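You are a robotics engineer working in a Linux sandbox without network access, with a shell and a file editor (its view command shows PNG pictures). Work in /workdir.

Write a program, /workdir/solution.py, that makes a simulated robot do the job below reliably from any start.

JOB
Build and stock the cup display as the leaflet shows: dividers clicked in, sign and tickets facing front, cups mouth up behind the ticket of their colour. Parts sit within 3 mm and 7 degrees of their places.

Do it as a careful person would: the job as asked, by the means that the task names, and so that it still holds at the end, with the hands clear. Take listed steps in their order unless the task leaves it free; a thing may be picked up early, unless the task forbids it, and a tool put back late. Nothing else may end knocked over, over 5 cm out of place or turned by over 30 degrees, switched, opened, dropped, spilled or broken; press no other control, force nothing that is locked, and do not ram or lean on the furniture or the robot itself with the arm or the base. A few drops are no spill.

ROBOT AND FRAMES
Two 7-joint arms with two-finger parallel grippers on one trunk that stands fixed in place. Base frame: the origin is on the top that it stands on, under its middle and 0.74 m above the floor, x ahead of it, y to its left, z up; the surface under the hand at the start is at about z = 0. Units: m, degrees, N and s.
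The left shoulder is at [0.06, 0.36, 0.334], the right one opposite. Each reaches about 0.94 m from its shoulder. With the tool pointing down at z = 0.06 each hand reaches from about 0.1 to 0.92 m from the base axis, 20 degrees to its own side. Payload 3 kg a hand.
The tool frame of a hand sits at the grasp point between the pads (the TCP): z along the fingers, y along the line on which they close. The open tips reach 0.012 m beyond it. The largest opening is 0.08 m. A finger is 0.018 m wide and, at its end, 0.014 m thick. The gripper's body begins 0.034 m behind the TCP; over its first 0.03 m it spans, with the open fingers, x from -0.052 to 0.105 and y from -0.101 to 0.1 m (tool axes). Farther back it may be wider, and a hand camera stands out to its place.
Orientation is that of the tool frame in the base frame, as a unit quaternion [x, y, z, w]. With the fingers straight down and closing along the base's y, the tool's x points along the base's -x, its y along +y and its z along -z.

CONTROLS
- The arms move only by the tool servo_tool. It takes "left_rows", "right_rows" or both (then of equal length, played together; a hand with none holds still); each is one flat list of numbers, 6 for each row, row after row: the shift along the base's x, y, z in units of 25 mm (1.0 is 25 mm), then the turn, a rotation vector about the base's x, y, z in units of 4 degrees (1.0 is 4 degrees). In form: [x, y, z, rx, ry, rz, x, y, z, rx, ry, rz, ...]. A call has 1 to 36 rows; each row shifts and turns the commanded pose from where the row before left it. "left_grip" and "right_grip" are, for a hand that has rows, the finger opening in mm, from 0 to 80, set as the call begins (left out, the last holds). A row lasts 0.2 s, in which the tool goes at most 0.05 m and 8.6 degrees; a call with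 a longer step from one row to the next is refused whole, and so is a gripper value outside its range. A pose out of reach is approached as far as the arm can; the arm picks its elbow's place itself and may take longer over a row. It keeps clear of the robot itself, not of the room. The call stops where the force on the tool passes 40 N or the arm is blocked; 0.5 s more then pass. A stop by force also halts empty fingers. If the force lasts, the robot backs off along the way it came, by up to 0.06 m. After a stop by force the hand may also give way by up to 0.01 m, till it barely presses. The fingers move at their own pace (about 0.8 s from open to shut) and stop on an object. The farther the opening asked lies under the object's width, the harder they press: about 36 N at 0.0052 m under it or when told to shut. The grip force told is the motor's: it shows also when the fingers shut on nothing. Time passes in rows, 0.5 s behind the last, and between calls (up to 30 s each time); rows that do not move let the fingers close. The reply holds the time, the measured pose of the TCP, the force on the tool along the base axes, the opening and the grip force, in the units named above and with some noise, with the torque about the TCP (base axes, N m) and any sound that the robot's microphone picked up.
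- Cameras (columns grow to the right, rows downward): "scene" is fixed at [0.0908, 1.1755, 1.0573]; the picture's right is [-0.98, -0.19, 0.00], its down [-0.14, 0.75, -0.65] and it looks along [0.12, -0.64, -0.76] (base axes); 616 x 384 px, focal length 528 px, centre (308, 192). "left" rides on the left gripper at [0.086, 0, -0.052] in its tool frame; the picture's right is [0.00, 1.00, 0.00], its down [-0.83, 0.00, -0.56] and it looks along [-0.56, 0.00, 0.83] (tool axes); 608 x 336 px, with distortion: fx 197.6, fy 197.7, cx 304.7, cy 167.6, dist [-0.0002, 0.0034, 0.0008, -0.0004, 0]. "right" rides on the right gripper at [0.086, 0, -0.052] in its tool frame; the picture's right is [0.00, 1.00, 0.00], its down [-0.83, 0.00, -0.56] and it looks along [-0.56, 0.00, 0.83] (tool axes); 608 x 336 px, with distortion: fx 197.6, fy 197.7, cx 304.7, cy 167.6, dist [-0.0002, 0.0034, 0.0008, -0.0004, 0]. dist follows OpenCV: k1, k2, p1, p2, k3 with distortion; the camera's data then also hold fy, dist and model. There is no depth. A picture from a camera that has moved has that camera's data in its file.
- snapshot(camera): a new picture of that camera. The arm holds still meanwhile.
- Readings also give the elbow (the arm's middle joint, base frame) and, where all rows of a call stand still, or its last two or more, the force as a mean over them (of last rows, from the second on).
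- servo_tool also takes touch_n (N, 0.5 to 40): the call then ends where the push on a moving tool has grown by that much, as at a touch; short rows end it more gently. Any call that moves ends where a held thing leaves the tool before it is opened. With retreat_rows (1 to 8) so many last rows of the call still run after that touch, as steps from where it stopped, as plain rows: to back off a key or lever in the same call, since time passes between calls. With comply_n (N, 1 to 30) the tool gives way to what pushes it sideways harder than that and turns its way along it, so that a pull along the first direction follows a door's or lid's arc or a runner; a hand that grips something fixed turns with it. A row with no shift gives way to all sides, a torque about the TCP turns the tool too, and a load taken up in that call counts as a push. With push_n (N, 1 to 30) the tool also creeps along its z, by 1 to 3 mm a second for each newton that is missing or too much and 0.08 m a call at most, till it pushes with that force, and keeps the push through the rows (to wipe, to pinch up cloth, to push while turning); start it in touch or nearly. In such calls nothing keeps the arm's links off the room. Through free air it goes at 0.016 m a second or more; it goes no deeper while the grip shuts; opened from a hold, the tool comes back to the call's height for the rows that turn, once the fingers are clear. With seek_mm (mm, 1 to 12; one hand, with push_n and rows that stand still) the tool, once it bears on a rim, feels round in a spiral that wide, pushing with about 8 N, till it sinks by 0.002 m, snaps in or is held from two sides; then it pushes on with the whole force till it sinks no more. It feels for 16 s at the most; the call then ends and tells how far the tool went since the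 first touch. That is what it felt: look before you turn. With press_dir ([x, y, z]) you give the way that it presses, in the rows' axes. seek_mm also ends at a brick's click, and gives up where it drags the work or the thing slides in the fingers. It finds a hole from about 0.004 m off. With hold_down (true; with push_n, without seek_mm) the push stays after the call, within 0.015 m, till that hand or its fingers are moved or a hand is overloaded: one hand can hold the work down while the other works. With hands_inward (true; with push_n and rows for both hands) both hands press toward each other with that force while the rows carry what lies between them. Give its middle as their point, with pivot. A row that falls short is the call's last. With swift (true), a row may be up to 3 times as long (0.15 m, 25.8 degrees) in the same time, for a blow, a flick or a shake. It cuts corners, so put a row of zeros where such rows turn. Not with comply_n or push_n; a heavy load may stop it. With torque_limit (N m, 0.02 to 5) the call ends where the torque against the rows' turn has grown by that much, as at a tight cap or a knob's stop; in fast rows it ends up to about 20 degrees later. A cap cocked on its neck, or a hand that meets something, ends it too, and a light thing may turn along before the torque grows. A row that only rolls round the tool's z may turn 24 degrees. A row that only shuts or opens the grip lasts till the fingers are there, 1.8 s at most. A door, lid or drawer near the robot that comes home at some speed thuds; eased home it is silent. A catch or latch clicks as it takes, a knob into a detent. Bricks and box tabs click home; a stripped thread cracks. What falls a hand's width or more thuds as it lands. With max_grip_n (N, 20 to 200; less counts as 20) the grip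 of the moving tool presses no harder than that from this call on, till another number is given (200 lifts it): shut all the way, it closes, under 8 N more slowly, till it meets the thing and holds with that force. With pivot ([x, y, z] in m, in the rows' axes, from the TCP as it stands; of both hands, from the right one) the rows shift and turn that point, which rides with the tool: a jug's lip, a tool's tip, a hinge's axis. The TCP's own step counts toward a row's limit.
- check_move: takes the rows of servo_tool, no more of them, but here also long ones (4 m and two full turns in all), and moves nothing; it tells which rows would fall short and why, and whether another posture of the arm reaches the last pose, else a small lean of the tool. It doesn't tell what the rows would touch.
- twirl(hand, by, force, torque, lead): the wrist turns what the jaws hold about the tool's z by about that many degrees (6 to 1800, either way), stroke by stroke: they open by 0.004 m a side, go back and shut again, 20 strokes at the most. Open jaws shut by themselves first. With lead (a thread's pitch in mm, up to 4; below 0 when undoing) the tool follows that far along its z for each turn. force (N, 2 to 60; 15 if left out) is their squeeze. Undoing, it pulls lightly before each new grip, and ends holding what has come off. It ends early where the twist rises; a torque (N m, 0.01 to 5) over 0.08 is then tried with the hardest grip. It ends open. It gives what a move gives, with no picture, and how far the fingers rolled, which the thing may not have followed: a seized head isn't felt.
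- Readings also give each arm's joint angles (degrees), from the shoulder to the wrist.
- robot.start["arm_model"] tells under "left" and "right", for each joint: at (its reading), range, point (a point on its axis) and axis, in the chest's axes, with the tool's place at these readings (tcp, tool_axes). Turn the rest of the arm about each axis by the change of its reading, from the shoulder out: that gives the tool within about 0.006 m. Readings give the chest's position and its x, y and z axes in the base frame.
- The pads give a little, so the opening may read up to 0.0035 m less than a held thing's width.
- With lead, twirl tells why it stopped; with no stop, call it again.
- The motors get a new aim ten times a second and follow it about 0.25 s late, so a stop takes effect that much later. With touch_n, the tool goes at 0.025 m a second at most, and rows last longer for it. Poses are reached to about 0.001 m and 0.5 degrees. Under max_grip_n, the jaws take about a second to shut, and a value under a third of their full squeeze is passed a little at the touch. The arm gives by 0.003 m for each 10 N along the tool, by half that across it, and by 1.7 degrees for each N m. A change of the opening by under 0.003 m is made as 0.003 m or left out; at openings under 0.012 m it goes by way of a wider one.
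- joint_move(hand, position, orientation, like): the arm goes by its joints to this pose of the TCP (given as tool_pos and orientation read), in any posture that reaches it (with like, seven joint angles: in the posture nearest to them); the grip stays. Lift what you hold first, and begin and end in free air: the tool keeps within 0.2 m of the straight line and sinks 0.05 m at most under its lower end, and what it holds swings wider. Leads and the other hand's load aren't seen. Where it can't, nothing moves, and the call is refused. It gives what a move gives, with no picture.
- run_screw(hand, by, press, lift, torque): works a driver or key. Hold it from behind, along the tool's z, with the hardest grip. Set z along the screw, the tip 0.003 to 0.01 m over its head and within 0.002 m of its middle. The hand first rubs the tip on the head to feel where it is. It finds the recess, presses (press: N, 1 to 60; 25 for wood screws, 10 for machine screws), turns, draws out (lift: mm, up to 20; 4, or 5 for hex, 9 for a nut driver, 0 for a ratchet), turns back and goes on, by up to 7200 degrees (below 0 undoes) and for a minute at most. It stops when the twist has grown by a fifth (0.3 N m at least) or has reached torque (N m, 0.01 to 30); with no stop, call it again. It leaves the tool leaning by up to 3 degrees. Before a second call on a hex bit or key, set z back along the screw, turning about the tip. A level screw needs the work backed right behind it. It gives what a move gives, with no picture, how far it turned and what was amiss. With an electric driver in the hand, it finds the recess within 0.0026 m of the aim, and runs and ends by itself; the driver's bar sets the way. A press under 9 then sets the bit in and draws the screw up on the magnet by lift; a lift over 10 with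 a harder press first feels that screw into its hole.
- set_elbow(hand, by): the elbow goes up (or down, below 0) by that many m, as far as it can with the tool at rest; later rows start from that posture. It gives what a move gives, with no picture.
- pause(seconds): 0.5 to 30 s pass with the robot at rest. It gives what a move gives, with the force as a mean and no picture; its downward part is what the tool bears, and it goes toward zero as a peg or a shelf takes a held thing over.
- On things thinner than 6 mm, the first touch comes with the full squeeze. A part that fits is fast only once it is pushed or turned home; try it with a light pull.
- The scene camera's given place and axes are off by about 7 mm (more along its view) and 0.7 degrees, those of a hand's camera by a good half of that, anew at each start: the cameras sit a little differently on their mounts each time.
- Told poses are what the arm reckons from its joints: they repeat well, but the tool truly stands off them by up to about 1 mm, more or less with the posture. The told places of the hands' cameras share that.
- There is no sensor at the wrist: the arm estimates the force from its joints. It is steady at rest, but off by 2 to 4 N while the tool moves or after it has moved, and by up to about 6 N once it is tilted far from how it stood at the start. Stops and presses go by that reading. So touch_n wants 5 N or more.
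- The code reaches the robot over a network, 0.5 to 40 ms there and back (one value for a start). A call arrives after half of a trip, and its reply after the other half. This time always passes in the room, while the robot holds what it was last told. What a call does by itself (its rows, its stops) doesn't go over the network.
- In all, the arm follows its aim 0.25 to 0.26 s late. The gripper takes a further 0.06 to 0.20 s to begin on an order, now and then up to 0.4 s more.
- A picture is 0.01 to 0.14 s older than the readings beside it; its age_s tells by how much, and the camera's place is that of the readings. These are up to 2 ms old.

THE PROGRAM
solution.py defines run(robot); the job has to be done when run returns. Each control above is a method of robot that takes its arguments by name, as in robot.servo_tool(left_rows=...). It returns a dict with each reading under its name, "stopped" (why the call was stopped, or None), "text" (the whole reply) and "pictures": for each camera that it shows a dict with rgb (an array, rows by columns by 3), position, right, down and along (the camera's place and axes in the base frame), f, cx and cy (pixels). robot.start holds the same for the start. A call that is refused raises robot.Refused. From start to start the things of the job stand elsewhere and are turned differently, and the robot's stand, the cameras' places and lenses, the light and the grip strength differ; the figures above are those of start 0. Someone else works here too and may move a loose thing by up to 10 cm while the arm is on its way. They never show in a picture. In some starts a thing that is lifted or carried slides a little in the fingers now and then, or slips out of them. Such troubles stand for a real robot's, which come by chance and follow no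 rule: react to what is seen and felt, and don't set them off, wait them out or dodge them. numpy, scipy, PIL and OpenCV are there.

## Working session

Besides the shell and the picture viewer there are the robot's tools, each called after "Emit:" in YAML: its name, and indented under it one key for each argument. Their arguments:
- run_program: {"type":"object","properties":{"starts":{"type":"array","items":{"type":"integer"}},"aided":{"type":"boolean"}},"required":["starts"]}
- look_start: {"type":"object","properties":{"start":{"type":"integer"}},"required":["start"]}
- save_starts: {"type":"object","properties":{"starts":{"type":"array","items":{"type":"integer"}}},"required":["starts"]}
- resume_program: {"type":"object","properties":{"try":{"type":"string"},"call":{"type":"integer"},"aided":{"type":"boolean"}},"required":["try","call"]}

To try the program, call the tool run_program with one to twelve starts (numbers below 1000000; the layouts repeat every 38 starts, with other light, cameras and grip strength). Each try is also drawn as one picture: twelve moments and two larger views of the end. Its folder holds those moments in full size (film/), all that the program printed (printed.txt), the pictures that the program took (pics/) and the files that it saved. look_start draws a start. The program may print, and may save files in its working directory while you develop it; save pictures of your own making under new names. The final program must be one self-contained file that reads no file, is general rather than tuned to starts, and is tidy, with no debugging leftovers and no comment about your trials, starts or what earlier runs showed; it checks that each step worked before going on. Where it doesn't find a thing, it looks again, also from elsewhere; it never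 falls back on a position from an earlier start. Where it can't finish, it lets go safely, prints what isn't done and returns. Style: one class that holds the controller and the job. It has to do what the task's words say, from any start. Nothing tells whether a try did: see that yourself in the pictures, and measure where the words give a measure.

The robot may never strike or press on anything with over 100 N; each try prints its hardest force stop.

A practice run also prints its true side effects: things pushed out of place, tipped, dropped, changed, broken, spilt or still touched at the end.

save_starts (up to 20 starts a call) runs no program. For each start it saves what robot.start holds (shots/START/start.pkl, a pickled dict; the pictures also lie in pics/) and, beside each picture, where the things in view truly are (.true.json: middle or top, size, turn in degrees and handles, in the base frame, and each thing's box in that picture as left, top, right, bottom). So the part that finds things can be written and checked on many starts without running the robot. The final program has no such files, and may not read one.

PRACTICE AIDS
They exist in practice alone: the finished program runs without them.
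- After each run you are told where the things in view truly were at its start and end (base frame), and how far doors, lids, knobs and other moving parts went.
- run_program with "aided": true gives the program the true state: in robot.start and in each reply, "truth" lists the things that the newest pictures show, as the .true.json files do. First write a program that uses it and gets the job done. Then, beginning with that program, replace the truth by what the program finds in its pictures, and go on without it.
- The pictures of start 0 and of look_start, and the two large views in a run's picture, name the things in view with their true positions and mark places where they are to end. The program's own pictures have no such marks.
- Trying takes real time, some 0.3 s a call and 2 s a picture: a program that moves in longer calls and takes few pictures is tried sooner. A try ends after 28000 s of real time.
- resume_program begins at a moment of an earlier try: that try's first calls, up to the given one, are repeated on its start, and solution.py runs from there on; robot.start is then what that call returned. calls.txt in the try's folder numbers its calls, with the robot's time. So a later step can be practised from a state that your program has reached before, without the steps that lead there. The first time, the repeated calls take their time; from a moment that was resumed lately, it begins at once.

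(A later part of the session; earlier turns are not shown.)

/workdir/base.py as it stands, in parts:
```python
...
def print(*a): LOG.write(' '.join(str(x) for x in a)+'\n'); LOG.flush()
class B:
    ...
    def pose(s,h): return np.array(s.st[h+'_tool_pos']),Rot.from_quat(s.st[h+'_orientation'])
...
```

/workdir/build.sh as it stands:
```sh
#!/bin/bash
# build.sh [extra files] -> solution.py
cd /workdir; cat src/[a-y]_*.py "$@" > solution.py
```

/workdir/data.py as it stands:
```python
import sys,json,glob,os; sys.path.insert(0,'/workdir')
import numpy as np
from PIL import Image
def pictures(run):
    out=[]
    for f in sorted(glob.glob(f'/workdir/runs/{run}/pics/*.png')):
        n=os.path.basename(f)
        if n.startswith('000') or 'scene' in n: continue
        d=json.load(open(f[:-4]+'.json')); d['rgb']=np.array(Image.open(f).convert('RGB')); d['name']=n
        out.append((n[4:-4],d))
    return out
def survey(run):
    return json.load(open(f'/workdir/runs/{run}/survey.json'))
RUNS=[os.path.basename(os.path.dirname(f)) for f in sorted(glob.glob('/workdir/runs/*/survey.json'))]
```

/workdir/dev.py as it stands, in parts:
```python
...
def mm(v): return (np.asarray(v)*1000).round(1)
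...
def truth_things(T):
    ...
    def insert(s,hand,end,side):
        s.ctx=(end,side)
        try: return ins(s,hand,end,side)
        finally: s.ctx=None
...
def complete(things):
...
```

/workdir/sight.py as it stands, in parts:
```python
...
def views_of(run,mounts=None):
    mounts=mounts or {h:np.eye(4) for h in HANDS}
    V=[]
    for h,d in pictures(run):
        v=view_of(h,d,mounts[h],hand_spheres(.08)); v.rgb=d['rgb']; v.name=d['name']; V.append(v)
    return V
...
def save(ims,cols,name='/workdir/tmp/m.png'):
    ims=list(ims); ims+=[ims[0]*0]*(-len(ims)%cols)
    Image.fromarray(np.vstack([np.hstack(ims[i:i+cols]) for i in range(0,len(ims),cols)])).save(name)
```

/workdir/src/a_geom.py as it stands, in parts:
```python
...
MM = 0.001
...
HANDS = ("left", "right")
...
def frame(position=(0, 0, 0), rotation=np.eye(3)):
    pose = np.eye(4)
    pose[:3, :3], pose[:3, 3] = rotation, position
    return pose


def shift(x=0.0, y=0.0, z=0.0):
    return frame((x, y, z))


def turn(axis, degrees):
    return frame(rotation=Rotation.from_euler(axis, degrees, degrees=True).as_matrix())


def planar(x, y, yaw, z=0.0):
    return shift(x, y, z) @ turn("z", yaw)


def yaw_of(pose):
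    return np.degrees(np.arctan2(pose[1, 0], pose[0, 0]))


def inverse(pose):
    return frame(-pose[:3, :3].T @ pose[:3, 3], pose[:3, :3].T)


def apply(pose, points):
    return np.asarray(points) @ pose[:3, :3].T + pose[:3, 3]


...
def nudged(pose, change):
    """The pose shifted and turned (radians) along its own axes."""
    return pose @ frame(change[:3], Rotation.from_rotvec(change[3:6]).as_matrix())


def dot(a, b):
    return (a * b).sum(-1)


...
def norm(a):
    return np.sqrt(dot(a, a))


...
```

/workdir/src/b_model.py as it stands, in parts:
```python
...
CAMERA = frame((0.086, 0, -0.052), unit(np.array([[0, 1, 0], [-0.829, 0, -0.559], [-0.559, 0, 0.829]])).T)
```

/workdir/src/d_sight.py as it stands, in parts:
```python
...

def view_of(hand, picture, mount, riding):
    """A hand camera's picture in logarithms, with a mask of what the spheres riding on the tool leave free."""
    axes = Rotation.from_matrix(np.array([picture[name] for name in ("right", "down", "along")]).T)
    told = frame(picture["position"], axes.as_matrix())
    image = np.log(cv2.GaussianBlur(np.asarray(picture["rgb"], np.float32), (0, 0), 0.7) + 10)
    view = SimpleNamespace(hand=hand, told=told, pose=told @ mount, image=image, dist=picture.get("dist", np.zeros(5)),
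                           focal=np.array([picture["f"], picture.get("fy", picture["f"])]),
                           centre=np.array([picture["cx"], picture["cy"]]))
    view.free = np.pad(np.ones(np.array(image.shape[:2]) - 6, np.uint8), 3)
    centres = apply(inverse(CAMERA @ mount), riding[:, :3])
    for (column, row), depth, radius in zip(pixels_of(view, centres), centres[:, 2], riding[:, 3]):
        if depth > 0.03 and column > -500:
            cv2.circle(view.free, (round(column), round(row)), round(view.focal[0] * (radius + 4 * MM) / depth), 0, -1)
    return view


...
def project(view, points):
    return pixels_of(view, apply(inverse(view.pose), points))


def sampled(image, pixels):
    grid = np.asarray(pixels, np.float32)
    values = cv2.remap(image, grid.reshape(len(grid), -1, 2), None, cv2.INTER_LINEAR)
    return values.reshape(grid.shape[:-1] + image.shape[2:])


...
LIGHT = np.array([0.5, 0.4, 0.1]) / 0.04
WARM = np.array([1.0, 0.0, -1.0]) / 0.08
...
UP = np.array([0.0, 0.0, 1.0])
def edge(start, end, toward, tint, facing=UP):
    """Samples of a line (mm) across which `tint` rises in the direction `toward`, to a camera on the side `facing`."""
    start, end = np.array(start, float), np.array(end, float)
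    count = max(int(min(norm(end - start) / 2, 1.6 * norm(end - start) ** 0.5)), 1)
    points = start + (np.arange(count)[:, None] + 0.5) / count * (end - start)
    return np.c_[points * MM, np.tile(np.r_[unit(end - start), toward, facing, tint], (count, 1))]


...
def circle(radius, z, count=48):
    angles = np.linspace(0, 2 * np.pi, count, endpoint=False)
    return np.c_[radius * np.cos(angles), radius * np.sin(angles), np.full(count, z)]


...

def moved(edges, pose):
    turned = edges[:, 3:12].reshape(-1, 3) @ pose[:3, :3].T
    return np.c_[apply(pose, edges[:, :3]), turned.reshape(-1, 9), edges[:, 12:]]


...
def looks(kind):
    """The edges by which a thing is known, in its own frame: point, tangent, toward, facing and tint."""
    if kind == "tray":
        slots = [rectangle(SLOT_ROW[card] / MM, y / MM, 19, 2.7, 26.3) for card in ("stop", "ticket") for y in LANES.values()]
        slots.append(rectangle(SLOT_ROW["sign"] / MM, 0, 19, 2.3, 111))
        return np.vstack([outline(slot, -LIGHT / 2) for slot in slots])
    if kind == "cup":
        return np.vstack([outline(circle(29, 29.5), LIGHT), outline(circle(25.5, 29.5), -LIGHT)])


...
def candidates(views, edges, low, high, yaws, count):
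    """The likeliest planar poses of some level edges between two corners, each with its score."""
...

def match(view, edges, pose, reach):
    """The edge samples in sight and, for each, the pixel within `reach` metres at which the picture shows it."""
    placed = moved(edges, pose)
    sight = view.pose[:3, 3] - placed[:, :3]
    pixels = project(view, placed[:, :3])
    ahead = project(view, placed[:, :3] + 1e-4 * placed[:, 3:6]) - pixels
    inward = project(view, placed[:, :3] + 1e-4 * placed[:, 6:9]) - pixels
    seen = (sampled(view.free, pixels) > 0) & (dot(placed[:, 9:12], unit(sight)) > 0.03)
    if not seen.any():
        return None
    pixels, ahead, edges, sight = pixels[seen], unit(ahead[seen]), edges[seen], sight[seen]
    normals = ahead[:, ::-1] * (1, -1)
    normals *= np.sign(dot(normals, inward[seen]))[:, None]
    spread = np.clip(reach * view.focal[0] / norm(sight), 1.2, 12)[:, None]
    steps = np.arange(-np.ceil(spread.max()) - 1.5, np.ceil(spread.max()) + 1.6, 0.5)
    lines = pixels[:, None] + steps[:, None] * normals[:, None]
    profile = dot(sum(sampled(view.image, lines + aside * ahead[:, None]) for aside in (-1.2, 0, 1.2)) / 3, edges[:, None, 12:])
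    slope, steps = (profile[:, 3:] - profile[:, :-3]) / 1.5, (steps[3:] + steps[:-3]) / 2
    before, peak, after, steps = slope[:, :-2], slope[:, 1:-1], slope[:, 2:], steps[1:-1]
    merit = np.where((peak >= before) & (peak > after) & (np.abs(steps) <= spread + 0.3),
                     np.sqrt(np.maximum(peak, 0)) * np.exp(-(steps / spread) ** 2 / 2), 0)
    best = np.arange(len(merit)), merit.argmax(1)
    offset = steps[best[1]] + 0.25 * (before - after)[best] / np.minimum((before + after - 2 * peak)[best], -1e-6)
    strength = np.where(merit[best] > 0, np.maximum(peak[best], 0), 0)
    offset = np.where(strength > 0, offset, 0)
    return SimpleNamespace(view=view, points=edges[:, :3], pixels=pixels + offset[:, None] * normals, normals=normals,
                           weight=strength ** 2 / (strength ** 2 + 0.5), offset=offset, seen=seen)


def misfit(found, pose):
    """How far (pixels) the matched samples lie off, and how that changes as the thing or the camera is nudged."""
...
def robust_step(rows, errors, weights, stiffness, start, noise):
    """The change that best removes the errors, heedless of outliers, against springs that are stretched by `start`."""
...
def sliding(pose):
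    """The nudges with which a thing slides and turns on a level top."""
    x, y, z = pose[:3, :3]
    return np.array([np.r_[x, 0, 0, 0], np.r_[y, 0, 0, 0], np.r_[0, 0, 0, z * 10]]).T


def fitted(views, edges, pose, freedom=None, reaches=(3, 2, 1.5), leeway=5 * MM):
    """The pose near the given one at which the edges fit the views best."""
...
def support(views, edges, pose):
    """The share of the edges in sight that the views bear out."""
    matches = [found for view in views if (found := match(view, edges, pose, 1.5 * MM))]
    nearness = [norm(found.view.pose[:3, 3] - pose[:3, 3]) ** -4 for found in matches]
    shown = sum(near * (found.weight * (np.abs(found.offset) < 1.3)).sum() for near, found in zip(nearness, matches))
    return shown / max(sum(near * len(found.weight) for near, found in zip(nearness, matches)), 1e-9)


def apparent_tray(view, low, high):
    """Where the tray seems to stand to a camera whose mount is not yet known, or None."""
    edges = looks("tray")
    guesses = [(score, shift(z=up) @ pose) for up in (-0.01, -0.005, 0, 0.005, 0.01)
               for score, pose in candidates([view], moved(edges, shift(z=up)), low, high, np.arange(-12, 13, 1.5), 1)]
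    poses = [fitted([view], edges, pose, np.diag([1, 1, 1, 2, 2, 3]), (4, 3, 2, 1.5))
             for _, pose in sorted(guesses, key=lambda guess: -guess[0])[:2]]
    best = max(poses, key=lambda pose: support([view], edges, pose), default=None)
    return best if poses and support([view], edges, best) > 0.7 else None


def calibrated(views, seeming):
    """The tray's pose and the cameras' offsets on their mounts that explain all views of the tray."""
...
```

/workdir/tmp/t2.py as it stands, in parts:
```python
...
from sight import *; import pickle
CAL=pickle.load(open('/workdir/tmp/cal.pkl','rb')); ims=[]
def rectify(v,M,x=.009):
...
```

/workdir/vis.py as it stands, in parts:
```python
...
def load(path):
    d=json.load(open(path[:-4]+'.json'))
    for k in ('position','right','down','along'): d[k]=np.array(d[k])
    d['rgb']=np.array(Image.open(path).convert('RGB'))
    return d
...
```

View /workdir/tmp/m.png

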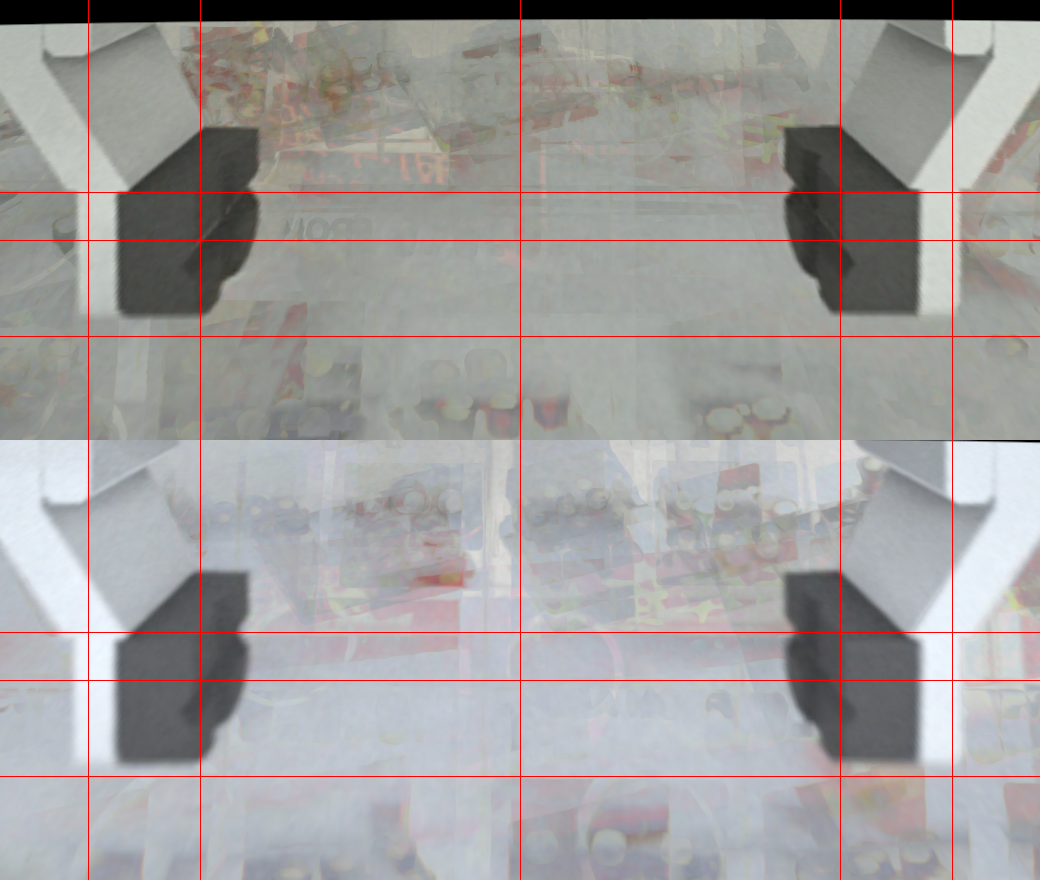

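```bash
cd /workdir && cat >> src/d_sight.py <<'E'


def pad_edges(opening):
    """The edges of the dark finger pads, in the tool frame."""
    inner = opening / 2 / MM
    return np.vstack([
        line for side in (1, -1) for line in (
            edge((9, side * (inner + 10.1), -4), (9, side * (inner + 10.1), 8), (0, side, 0), LIGHT / 4, (1, 0, 0)),
            edge((9, side * (inner + 1), 9.5), (9, side * (inner + 9), 9.5), UP, LIGHT / 4, (1, 0, 0)),
            edge((-9, side * (inner + 1.5), -5.5), (-9, side * (inner + 7.5), -5.5), -UP, LIGHT / 4, (1, 0, 0)))])
E
./build.sh dev.py; cat > tmp/t3.py <<'E'
import sys; sys.path.insert(0,'/workdir')
from sight import *; import pickle
CAL=pickle.load(open('/workdir/tmp/cal.pkl','rb'))
names='slotz xt xs xg pitch cupz E1y E2z E4z'.split(); G=len(names); rows=[]; K=0; tags=[]
for run in RUNS:
    tray0,M=CAL[run]; sv=survey(run); tray=planar(.3025,round(tray0[1,3],2),0); V=views_of(run,M)
    for h in HANDS:
        if np.allclose(M[h],np.eye(4)): continue
        for v in V:
            if v.hand!=h: continue
            def add(m,pose,gj,wt,tag):
                e,own,cam=misfit(m,pose); g=np.zeros((len(e),G))
                for k,d in gj.items(): g[:,names.index(k)]=dot(own[:,:3],d)
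                w=m.weight/m.weight.sum()*wt; rows.append((K,e,g,cam,w,tag))
            if abs(v.pose[1,3]-tray[1,3])<.25:
                a=fitted([v],looks('tray'),tray0,np.diag([1,1,1,2,2,3.])); m=match(v,looks('tray'),a,.0015); x=m.points[:,:1]; X=np.eye(3)
                add(m,tray,dict(slotz=X[2],xt=(x<-.09)*X[0],xs=((x>-.09)&(x<0))*X[0],xg=(x>0)*X[0],pitch=(x<0)*np.round(m.points[:,1:2]/.07)*X[1]),6,'tray')
            for t in sv['truth']:
                if t['name'].startswith('small') and t['name'].endswith('cup') and norm(v.pose[:2,3]-t['centre'][:2])<.25:
                    a=fitted([v],looks('cup'),frame(t['centre']),np.eye(6)[:,:2],(4,2,1.5)); m=match(v,looks('cup'),a,.0015)
                    if m and len(m.weight)>80: add(m,frame(t['centre']),dict(cupz=np.eye(3)[2]),1,'cup')
            fr=v.free; v.free=fr*0+1; tool=v.told@inverse(CAMERA); m=match(v,pad_edges(.08),tool,.002); v.free=fr; p=m.points; X=np.eye(3)
            e1=(np.abs(p[:,1:2])>.0499)
            add(m,tool,dict(E1y=e1*np.sign(p[:,1:2])*X[1],E2z=(~e1&(p[:,:1]>0))*X[2],E4z=(p[:,:1]<0)*X[2]),10,'pad')
        tags.append((run,h)); K+=1
A=np.vstack([np.c_[g,np.zeros((len(e),6*k)),cam,np.zeros((len(e),6*(K-1-k)))] for k,e,g,cam,w,_ in rows]); e=np.concatenate([r[1] for r in rows]); w=np.concatenate([r[4] for r in rows]); T=np.concatenate([[r[5]]*len(r[1]) for r in rows])
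x=robust_step(A,e,w,np.full(A.shape[1],.02**-2),np.zeros(A.shape[1]),1.5)
print(dict(zip(names,(x[:G]*1000).round(2).tolist())))
for t,c in zip(tags,x[G:].reshape(-1,6)):
    M=nudged(CAL[t[0]][1][t[1]],c); print(t,mm(c[:3]),np.degrees(c[3:]).round(2),'->',mm(M[:3,3]),Rotation.from_matrix(M[:3,:3]).as_rotvec(degrees=True).round(2))
r=e-A@x
for t in ('tray','cup','pad'): print(t,np.median(np.abs(r[T==t])).round(2))
E
OMP_NUM_THREADS=1 python3 tmp/t3.py
```

```text
{'slotz': 1.47, 'xt': -0.5, 'xs': -0.79, 'xg': -0.46, 'pitch': 0.13, 'cupz': 3.1, 'E1y': -0.52, 'E2z': -1.96, 'E4z': -1.65}
('029_start1', 'left') [ 1.4  2.6 -2. ] [ 0.32 -0.38 -0.08] -> [4.2 4.5 4.5] [ 0.64 -0.45 -0.06]
('029_start1', 'right') [-0.9  1.3 -0.6] [0.13 0.12 0.1 ] -> [ 0.1 -0.8  3.8] [0.08 0.04 0.34]
('029_start11', 'left') [-0.9  0.1 -1.7] [ 0.01  0.18 -0.02] -> [-1.   2.1  2.6] [-0.01  0.1   0.14]
('029_start11', 'right') [ 0.8  1.  -0.4] [ 0.13 -0.13 -0.05] -> [2.1 1.4 4.5] [0.02 0.4  0.22]
('029_start2', 'left') [-0.   1.9 -1.2] [-0.01  0.16 -0.06] -> [-1.  -0.1 -3.9] [-0.02  0.32 -0.69]
('029_start2', 'right') [ 0.  -0.2 -0.5] [-0.37  0.07 -0.05] -> [ 1.9 -0.  -5.4] [-0.55 -0.01 -0.08]
('029_start3', 'left') [ 0.2  1.5 -0.6] [ 0.17 -0.01 -0.08] -> [2.1 1.3 3.1] [ 0.19 -0.    0.1 ]
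('029_start3', 'right') [ 0.9 -0.3 -1.5] [-0.15 -0.05 -0.12] -> [-0.7 -3.1 -7.7] [-0.7   0.24 -0.39]
('029_start7', 'left') [-0.7  0.4 -2.8] [ 0.01  0.11 -0.06] -> [-0.2 -4.5 -4.7] [-0.02  0.   -0.01]
('029_start7', 'right') [-1.5  1.4  0.1] [0.22 0.23 0.04] -> [-2.4  2.9 -3.9] [0.09 0.06 0.11]
('029_start8', 'left') [-0.2 -0.9 -1.5] [-0.33 -0.02  0.03] -> [ 5.1  1.2 -3.3] [-0.54 -0.12 -0.03]
tray 0.35
cup 0.46
pad 0.12
```

```bash
cd /workdir && sed -i "s/names='slotz xt xs xg pitch cupz E1y E2z E4z'/names='slotz xt xs xg pitch cupz ro ri E1y E2z E4z sw sl gl'/; s/dict(cupz=np.eye(3)\[2\])/dict(cupz=np.eye(3)[2],ro=unit(m.points*(1,1,0))*(norm(m.points[:,:2])>.027)[:,None],ri=unit(m.points*(1,1,0))*(norm(m.points[:,:2])<.027)[:,None])/; s/dict(slotz=X\[2\],/dict(sw=looks('tray')[m.seen,6:9]*(-1,0,0),sl=looks('tray')[m.seen,6:9]*(0,-1,0)*(x<0),gl=looks('tray')[m.seen,6:9]*(0,-1,0)*(x>0),slotz=X[2],/" tmp/t3.py; OMP_NUM_THREADS=1 python3 tmp/t3.py | sed -n '1p;13,15p'; sed 's/np.full(A.shape\[1\],.02\*\*-2)/np.r_[np.full(5,2500),1e12,np.full(A.shape[1]-6,2500)]/' tmp/t3.py > tmp/t3b.py;  OMP_NUM_THREADS=1 python3 tmp/t3b.py
```

```text
{'slotz': 0.9, 'xt': -0.42, 'xs': -0.75, 'xg': -0.57, 'pitch': 0.07, 'cupz': 1.93, 'ro': 0.91, 'ri': 0.21, 'E1y': -0.76, 'E2z': -1.42, 'E4z': -0.99, 'sw': -0.46, 'sl': -0.53, 'gl': -0.81}
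tray 0.28
cup 0.31
pad 0.12
{'slotz': -0.83, 'xt': -0.34, 'xs': -0.68, 'xg': -0.6, 'pitch': 0.01, 'cupz': 0.0, 'ro': 0.92, 'ri': 0.21, 'E1y': -1.06, 'E2z': 0.08, 'E4z': 0.64, 'sw': -0.46, 'sl': -0.55, 'gl': -0.87}
('029_start1', 'left') [1.3 1.6 0.7] [ 0.27 -0.38 -0.08] -> [4.2 3.5 7.2] [ 0.6  -0.45 -0.06]
('029_start1', 'right') [-0.9  0.5  2. ] [0.11 0.13 0.09] -> [ 0.1 -1.6  6.5] [0.06 0.05 0.34]
('029_start11', 'left') [-1.  -0.8  1. ] [-0.02  0.19 -0.01] -> [-1.   1.2  5.3] [-0.04  0.11  0.15]
('029_start11', 'right') [0.8 0.1 2.2] [ 0.12 -0.13 -0.04] -> [2.1 0.5 7.1] [0.   0.41 0.24]
('029_start2', 'left') [0.  1.  1.6] [-0.04  0.17 -0.04] -> [-1.  -1.  -1.2] [-0.06  0.32 -0.67]
('029_start2', 'right') [-0.  -1.1  2.2] [-0.39  0.09 -0.05] -> [ 1.9 -0.9 -2.6] [-0.57  0.01 -0.08]
('029_start3', 'left') [0.2 0.6 2.1] [ 0.13 -0.   -0.07] -> [2.  0.4 5.8] [0.15 0.01 0.11]
('029_start3', 'right') [ 0.9 -1.2  1.3] [-0.18 -0.06 -0.11] -> [-0.6 -3.9 -4.9] [-0.73  0.23 -0.38]
('029_start7', 'left') [-0.7 -0.4 -0. ] [ 0.    0.11 -0.06] -> [-0.2 -5.3 -2. ] [-0.03  0.   -0.01]
('029_start7', 'right') [-1.5  0.5  2.9] [0.18 0.23 0.04] -> [-2.4  2.  -1.1] [0.05 0.07 0.11]
('029_start8', 'left') [-0.3 -1.8  1.2] [-0.37 -0.01  0.02] -> [ 5.   0.3 -0.5] [-0.58 -0.11 -0.03]
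tray 0.28
cup 0.31
pad 0.12
```

```bash
cd /workdir && python3 - <<'E'
s=open('/workdir/src/d_sight.py').read()
s=s[:s.index("def apparent_tray")]+'''def calibrated(views, tray=None):
    """How each camera sits on its mount, from the pads that all pictures show and from the tray, and the tray's pose."""
    mounts = {hand: next((inverse(view.told) @ view.pose for view in views if view.hand == hand), np.eye(4))
              for hand in HANDS}
    stiffness, total = np.r_[np.full(3, 0.05), np.tile(np.repeat((6 * MM, 0.006), 3), 2)] ** -2, np.zeros(15)
    for reach in (6, 6, 4, 2, 1) if tray is None else (3, 2, 1.5, 1.5):
        blocks = [np.zeros((0, 17))]
        for view in views:
            tool = view.told @ inverse(CAMERA)
            targets = [(match(view, pad_edges(view.opening), tool, reach * MM, masked=False), tool, 1.0, 0)]
            if tray is not None and norm(view.pose[:2, 3] - tray[:2, 3]) < 0.3:
                targets.append((match(view, looks("tray"), tray, reach * MM), tray, 5e-3, 1))
            for found, pose, weight, free in targets:
                if found:
                    errors, own, camera = misfit(found, pose)
                    blocks.append(np.c_[errors, weight * 10 * found.weight, free * own @ sliding(pose),
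                                        camera * (view.hand == "left"), camera * (view.hand == "right")])
        table = np.vstack(blocks)
        change = robust_step(table[:, 2:], table[:, 0], table[:, 1], stiffness, total, 0.5 * reach)
        total = total + change
        tray = None if tray is None else nudged(tray, sliding(tray) @ change[:3])
        mounts = {hand: nudged(mounts[hand], part) for hand, part in zip(HANDS, change[3:].reshape(2, 6))}
        for view in views:
            view.pose = view.told @ mounts[view.hand]
    return mounts, tray
'''
s=s.replace('''def moved(edges, pose):''','''def pad_edges(opening):
    """The edges of the dark finger pads, in the tool frame."""
    inner, tint, facing = opening / 2 / MM, LIGHT / 4, (1, 0, 0)
    return np.vstack([
        line for side in (1, -1) for line in (
            edge((9, side * (inner + 9.05), -4), (9, side * (inner + 9.05), 8), (0, side, 0), tint, facing),
            edge((9, side * (inner + 1), 9.6), (9, side * (inner + 8), 9.6), UP, tint, facing),
            edge((-9, side * (inner + 1), -4.9), (-9, side * (inner + 7), -4.9), -UP, tint, facing))])


def moved(edges, pose):''')
s=s.replace("def match(view, edges, pose, reach):","def match(view, edges, pose, reach, masked=True):")
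s=s.replace("    seen = (sampled(view.free, pixels) > 0) & (dot","    seen = (sampled(view.free | (not masked), pixels) > 0) & (dot")
s=s.replace("def view_of(hand, picture, mount, riding):","def view_of(hand, picture, mount, opening, riding):").replace("hand=hand, told=told, pose=told @ mount, image=image, dist=picture.get(\"dist\", np.zeros(5)),","hand=hand, told=told, pose=told @ mount, image=image, opening=opening,\n                           dist=picture.get(\"dist\", np.zeros(5)),")
s=s.replace("y / MM, 19, 2.7, 26.3)","y / MM, 18.3, 2.3, 25.8)").replace("0, 19, 2.3, 111)","0, 18.3, 2, 110.2)").replace("circle(29, 29.5)","circle(29.6, 29.5)").replace("circle(25.5, 29.5)","circle(25.7, 29.5)")
open('/workdir/src/d_sight.py','w').write(s)
s=open('/workdir/sight.py').read().replace("mounts[h],hand_spheres","mounts[h],.08,hand_spheres"); open('/workdir/sight.py','w').write(s)
E
./build.sh dev.py; cat > tmp/t1.py <<'E'
import sys; sys.path.insert(0,'/workdir')
from sight import *; import time,pickle
ims=[]; CAL={}
def ds(M): return ' '.join(f"{h[0]} {mm(M[h][:3,3])} {Rotation.from_matrix(M[h][:3,:3]).as_rotvec(degrees=True).round(2)}" for h in HANDS)
for run in RUNS:
    V=views_of(run); sv=survey(run); t=time.time()
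    M,_=calibrated(V); print(run,ds(M))
    c=candidates(V,looks('tray'),(.1,-.6),(.6,.8),np.arange(-20,21,2),2); 
    M,tray=calibrated(V,fitted(V,looks('tray'),c[0][1])); CAL[run]=(tray,M); print('          ',ds(M))
    print('   ',np.round([a for a,b in c],2),mm(tray[:2,3]),round(yaw_of(tray),2),'sup',round(support(V,looks('tray'),tray),2),*[mm(fitted([v for v in V if v.hand==h],looks('tray'),tray)[:2,3]-tray[:2,3]) for h in HANDS],round(time.time()-t,1),end=' ')
    o=[]
    for t in sv['truth']:
        if t['name'].startswith('small') and t['name'].endswith('cup'):
            p=fitted(V,looks('cup'),frame(t['centre']),np.eye(6)[:,:3]); o.append(p[:3,3]-t['centre'])
    print('cups',mm(np.mean(o,0)),mm(np.std(o,0)))
pickle.dump(CAL,open('/workdir/tmp/cal.pkl','wb'))
E
OMP_NUM_THREADS=1 python3 tmp/t1.py
```

```text
029_start1 l [1.3 0.5 6.9] [ 1.01  0.03 -0.11] r [ 0.2 -1.8  6.6] [-0.07 -0.01  0.36]
           l [1.4 0.9 6.7] [ 1.25 -0.03 -0.08] r [ 0.4 -1.9  6.6] [-0.16 -0.09  0.4 ]
    [0.34 0.22] [295.5 330.4] -0.0 sup 0.39 [ 0. -0.] [-0.1  0.9] 0.6 cups [-1.   0.8  0.7] [0.7 0.6 0.3]
029_start11 l [-1.2  1.7  5. ] [0.25 0.19 0.08] r [2.5 0.9 6.9] [0.27 0.19 0.29]
           l [-1.1  1.3  5.2] [0.03 0.15 0.1 ] r [2.5 0.8 7. ] [0.16 0.19 0.29]
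    [0.73 0.49] [301.7 230.1] 0.08 sup 0.91 [0.  0.4] [-0.1 -1.4] 0.6 cups [-0.3 -1.  -0.6] [0.2 0.4 0.2]
029_start2 l [-1.1 -1.6 -0.9] [-0.45  0.32 -0.75] r [ 1.9 -0.7 -2.8] [-0.47  0.   -0.11]
           l [-1.4 -1.7 -0.9] [-0.5   0.45 -0.8 ] r [ 1.9 -1.6 -2.3] [-1.    0.01 -0.11]
    [0.67 0.45] [303.8 330.4] 0.25 sup 0.59 [0.2 0. ] [-0.3 -0.9] 0.5 cups [ 2.7  0.2 -0.2] [0.4 0.3 0.6]
029_start3 l [1.7 1.1 5.4] [ 0.62  0.11 -0.01] r [-0.1 -2.5 -5.6] [ 0.07  0.01 -0.29]
           l [1.7 1.  5.5] [ 0.55  0.13 -0.01] r [-0.2 -3.2 -5.3] [-0.29  0.03 -0.31]
    [0.67 0.43] [300.6 128.5] 0.14 sup 0.78 [0.  1.2] [-0.2 -0.6] 0.6 cups [-1.2 -1.4 -1.2] [0.3 0.4 0.5]
029_start7 l [-0.4 -5.3 -2.1] [-0.01  0.05 -0.06] r [-2.1  1.1 -0.7] [-0.48 -0.09  0.15]
           l [-0.4 -5.6 -1.9] [-0.19  0.07 -0.07] r [-2.4  1.6 -0.9] [-0.22  0.08  0.09]
    [0.65 0.44] [303.1  30.4] 0.03 sup 0.84 [-0.7  0.3] [ 0.3 -0.2] 0.6 cups [1.1 0.1 0.2] [0.3 0.2 0.3]
029_start8 l [ 4.2  0.2 -0.6] [-0.64  0.27 -0.14] r [0. 0. 0.] [0. 0. 0.]
           l [ 4.1 -0.2 -0.4] [-0.88  0.32 -0.18] r [0. 0. 0.] [0. 0. 0.]
    [0.77 0.5 ] [303.2 431.8] 0.19 sup 0.67 [-0.  0.] [0. 0.] 0.4 cups [ 1.6  1.6 -1. ] [0.5 0.5 1.1]
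```

```bash
cd /workdir && python3 - <<'E'
s=open('/workdir/src/d_sight.py').read()
s=s.replace(""",
            edge((-9, side * (inner + 1), -4.9), (-9, side * (inner + 7), -4.9), -UP, tint, facing))])""",")])")
s=s.replace("reach * MM, masked=False), tool, 1.0, 0)]","reach * MM, masked=False), tool,\n                        4 / sum(other.hand == view.hand for other in views), 0)]")
s=s.replace("tray, 5e-3, 1))","tray, 0.1, 1))").replace("weight * 10 * found.weight","weight * found.weight").replace("(3, 2, 1.5, 1.5):\n        blocks","(4, 3, 2, 2, 2):\n        blocks")
open('/workdir/src/d_sight.py','w').write(s)
E
./build.sh dev.py;OMP_NUM_THREADS=1 python3 tmp/t1.py
```

```text
029_start1 l [ 1.4 -0.9  7.5] [ 0.05 -0.02 -0.09] r [-0.  -1.6  6.5] [0.05 0.09 0.28]
           l [ 1.5 -1.   7.5] [-0.05  0.02  0.02] r [-0.  -1.7  6.5] [0.03 0.11 0.31]
    [0.85 0.56] [301.8 331.3] -0.05 sup 0.95 [-0.1 -0.4] [0.3 0.7] 0.6 cups [-0.6  0.7 -0.1] [0.2 0.4 0.3]
029_start11 l [-0.9  1.3  5.2] [0.02 0.04 0.11] r [2.6 0.6 7.1] [0.02 0.11 0.27]
           l [-0.9  1.1  5.3] [-0.11  0.08  0.16] r [2.2 0.5 7.1] [-0.06  0.36  0.26]
    [0.86 0.57] [302.3 229.9] 0.08 sup 0.97 [-0.1  0.4] [ 0.1 -0.6] 0.7 cups [ 0.1 -0.6  0.2] [0.3 0.3 0.5]
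029_start2 l [ 0.  -0.9 -1.2] [ 0.02 -0.13 -0.46] r [ 2.   0.  -2.9] [ 0.01 -0.02 -0.06]
           l [-0.6 -0.7 -1.3] [ 0.18  0.09 -0.66] r [ 2.2 -0.4 -2.8] [-0.26 -0.12 -0.06]
    [0.76 0.51] [300.7 329. ] 0.07 sup 0.94 [ 0.  -0.2] [-0.1  0.1] 0.5 cups [-1.  -1.1  0.3] [0.2 0.2 0.1]
029_start3 l [1.9 0.2 5.8] [0.03 0.03 0.02] r [ 0.1 -2.7 -5.6] [ 0.01 -0.07 -0.23]
           l [2.2 0.4 5.7] [ 0.11 -0.08  0.1 ] r [-0.3 -3.8 -5. ] [-0.71  0.11 -0.29]
    [0.59 0.39] [302.1 128.7] 0.07 sup 0.96 [0.2 0.2] [-0.4 -0.6] 0.6 cups [ 0.2 -1.1  0. ] [0.3 0.4 0.4]
029_start7 l [-0.2 -5.2 -2.1] [ 0.05 -0.   -0.03] r [-2.3  1.9 -1. ] [-0.    0.02  0.1 ]
           l [-0.1 -5.5 -1.9] [-0.14 -0.08 -0.  ] r [-2.5  1.8 -1. ] [-0.04  0.11  0.11]
    [0.84 0.56] [302.5  30.3] 0.02 sup 0.89 [-0.3 -0.2] [ 0.3 -0.2] 0.6 cups [0.2 0.1 0.1] [0.4 0.3 0.4]
029_start8 l [ 4.7  1.2 -0.8] [ 0.01  0.01 -0.1 ] r [0. 0. 0.] [0. 0. 0.]
           l [ 4.8  0.7 -0.6] [-0.34 -0.01 -0.05] r [0. 0. 0.] [0. 0. 0.]
    [0.74 0.49] [300.7 430.4] 0.04 sup 0.95 [0.  0.1] [0. 0.] 0.5 cups [-1.2  0.3 -0.4] [0.3 0.4 0.4]
```

```bash
cd /workdir && cat > tmp/t4.py <<'E'
import sys; sys.path.insert(0,'/workdir')
from sight import *; import pickle
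CAL=pickle.load(open('/workdir/tmp/cal.pkl','rb'))
def rectify(v,pose,hx,hy,sc=2,grid=20):
    b,a=np.meshgrid(np.arange(hy,-hy,-1/sc),np.arange(-hx,hx,1/sc),indexing='ij')
    im=sampled(v.rgb.astype(np.float32),project(v,apply(pose,np.dstack([a,b,0*a])*MM))); im=np.clip(255*(im/200)**.8,0,255).astype(np.uint8).copy()
    for x in range(-(hx//grid)*grid,hx,grid):
        for y in range(-(hy//grid)*grid,hy,grid): cv2.circle(im,((x+hx)*sc,(hy-y)*sc),2 if x==0 or y==0 else 1,(0,0,255),-1)
    return im
run='029_start7'; V=views_of(run,CAL[run][1]); T=complete(truth_things(survey(run)['truth'])); ims=[]
def best(p,n=2): return sorted(V,key=lambda v:norm(v.pose[:2,3]-p[:2]))[:n]
R=next(t for t in T if t.kind=='rack').pose
ims+=[rectify(v,R@shift(z=.018),140,100) for v in best(R[:3,3])]
H=next(t for t in T if t.kind=='holder').pose; Sg=next(t for t in T if t.kind=='sign').pose
ims+=[rectify(v,H@shift(z=.017),140,100) for v in best(H[:3,3]+(.1,0,0),2)]
ims+=[rectify(v,Sg@turn('z',180)@turn('x',90),140,100) for v in best(H[:3,3]-(.25,.1,0),1)]
D=next(t for t in T if t.kind=='divider').pose
ims+=[rectify(v,D@turn('x',90),140,100) for v in best(D[:3,3]-(0,.2,0),1)]
save(ims,2); print(yaw_of(R),yaw_of(Sg),[t for t in survey(run)['truth'] if 'sign' in t['name']], {t['name'] for r in RUNS for t in survey(r)['truth']})
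E
python3 tmp/t4.py
```

```text
78.0 82.0 [{'name': 'header sign', 'centre': [0.466, 0.223, 0.08], 'size': [0.22, 0.004, 0.15], 'yaw': -98.0, 'tilt': 2, 'foot_top_z': [0.005, 0.155]}] {'green price ticket', 'front stop', 'small yellow cup', 'header sign', 'small red cup', 'red price ticket', 'small green cup', 'lane divider', 'yellow price ticket'}
```

View /workdir/tmp/m.png

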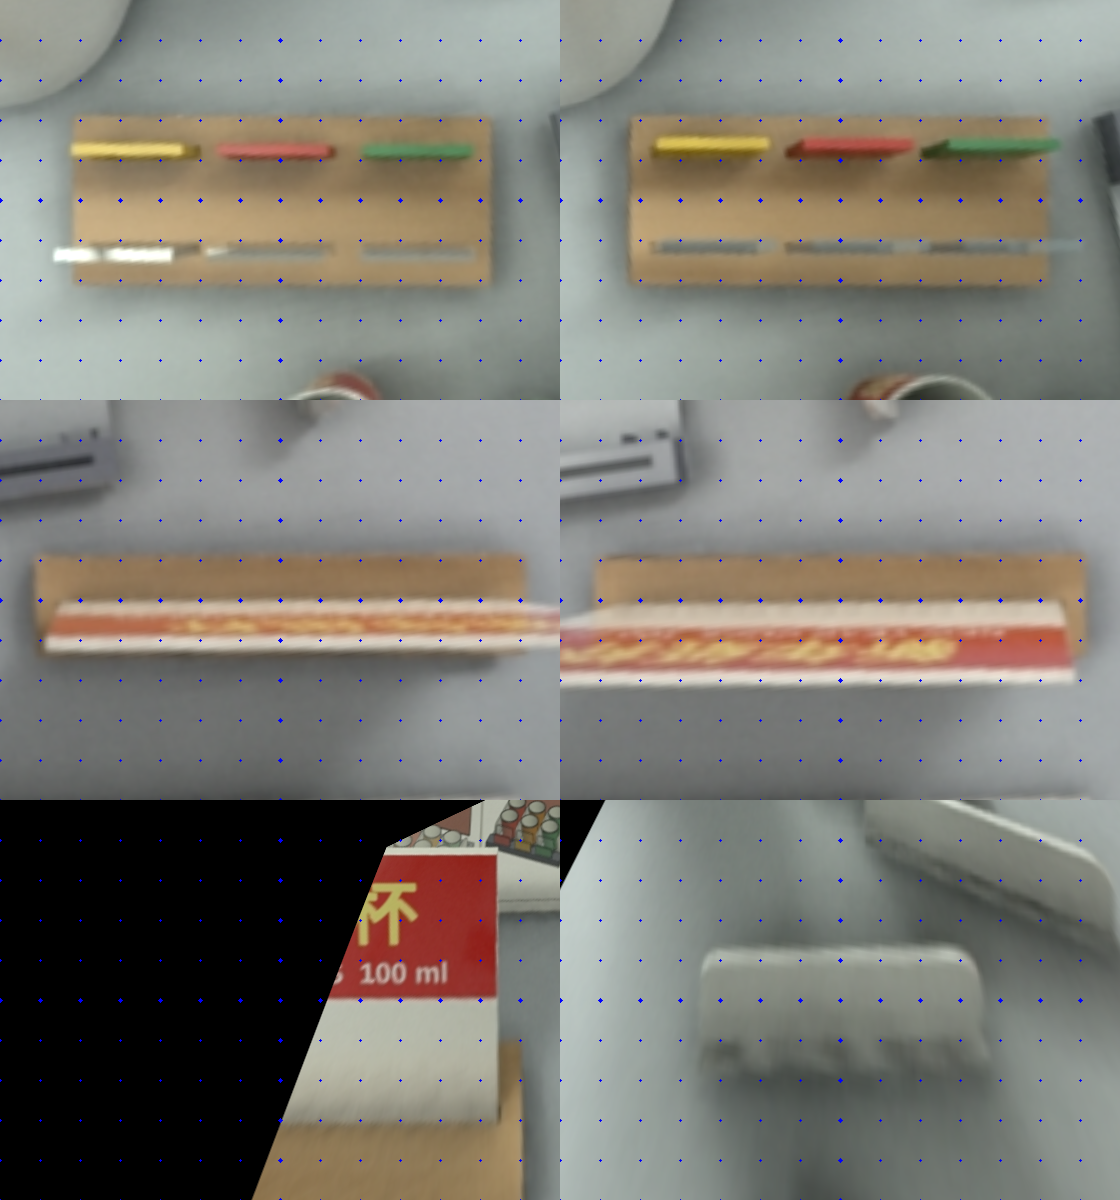

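```bash
cd /workdir && cat > tmp/t5.py <<'E'
import sys; sys.path.insert(0,'/workdir')
from sight import *; import pickle
CAL=pickle.load(open('/workdir/tmp/cal.pkl','rb')); ims=[]
def crop(v,p,sc=2):
    c=np.clip(project(v,p),(90,70),(518,266)).astype(int); I=v.image[c[1]-70:c[1]+70,c[0]-90:c[0]+90][::-1,::-1]; o=[]
    for t,k in ((LIGHT,12),(WARM,40)):
        a=I@t; a=np.clip(128+(a-np.median(a))*k,0,255).astype(np.uint8); o.append(cv2.resize(a,None,fx=sc,fy=sc,interpolation=cv2.INTER_CUBIC))
    return o
for run in ['029_start7','029_start2','029_start3']:
    V=views_of(run,CAL[run][1]); T=truth_things(survey(run)['truth']); p=np.mean([t.pose[:3,3] for t in T if t.kind=='divider'],0)
    for d in (0,.2): ims+=crop(min(V,key=lambda v:norm(v.pose[:2,3]-p[:2]+(0.03,d))),p)
V=views_of('026_start6')
for v in V:
    if v.name[:3] in('016','050'): ims+=crop(v,apply(v.pose,(0,-.05,.15)))
save(ims,4)
E
python3 tmp/t5.py
```

```text
(no output)
```

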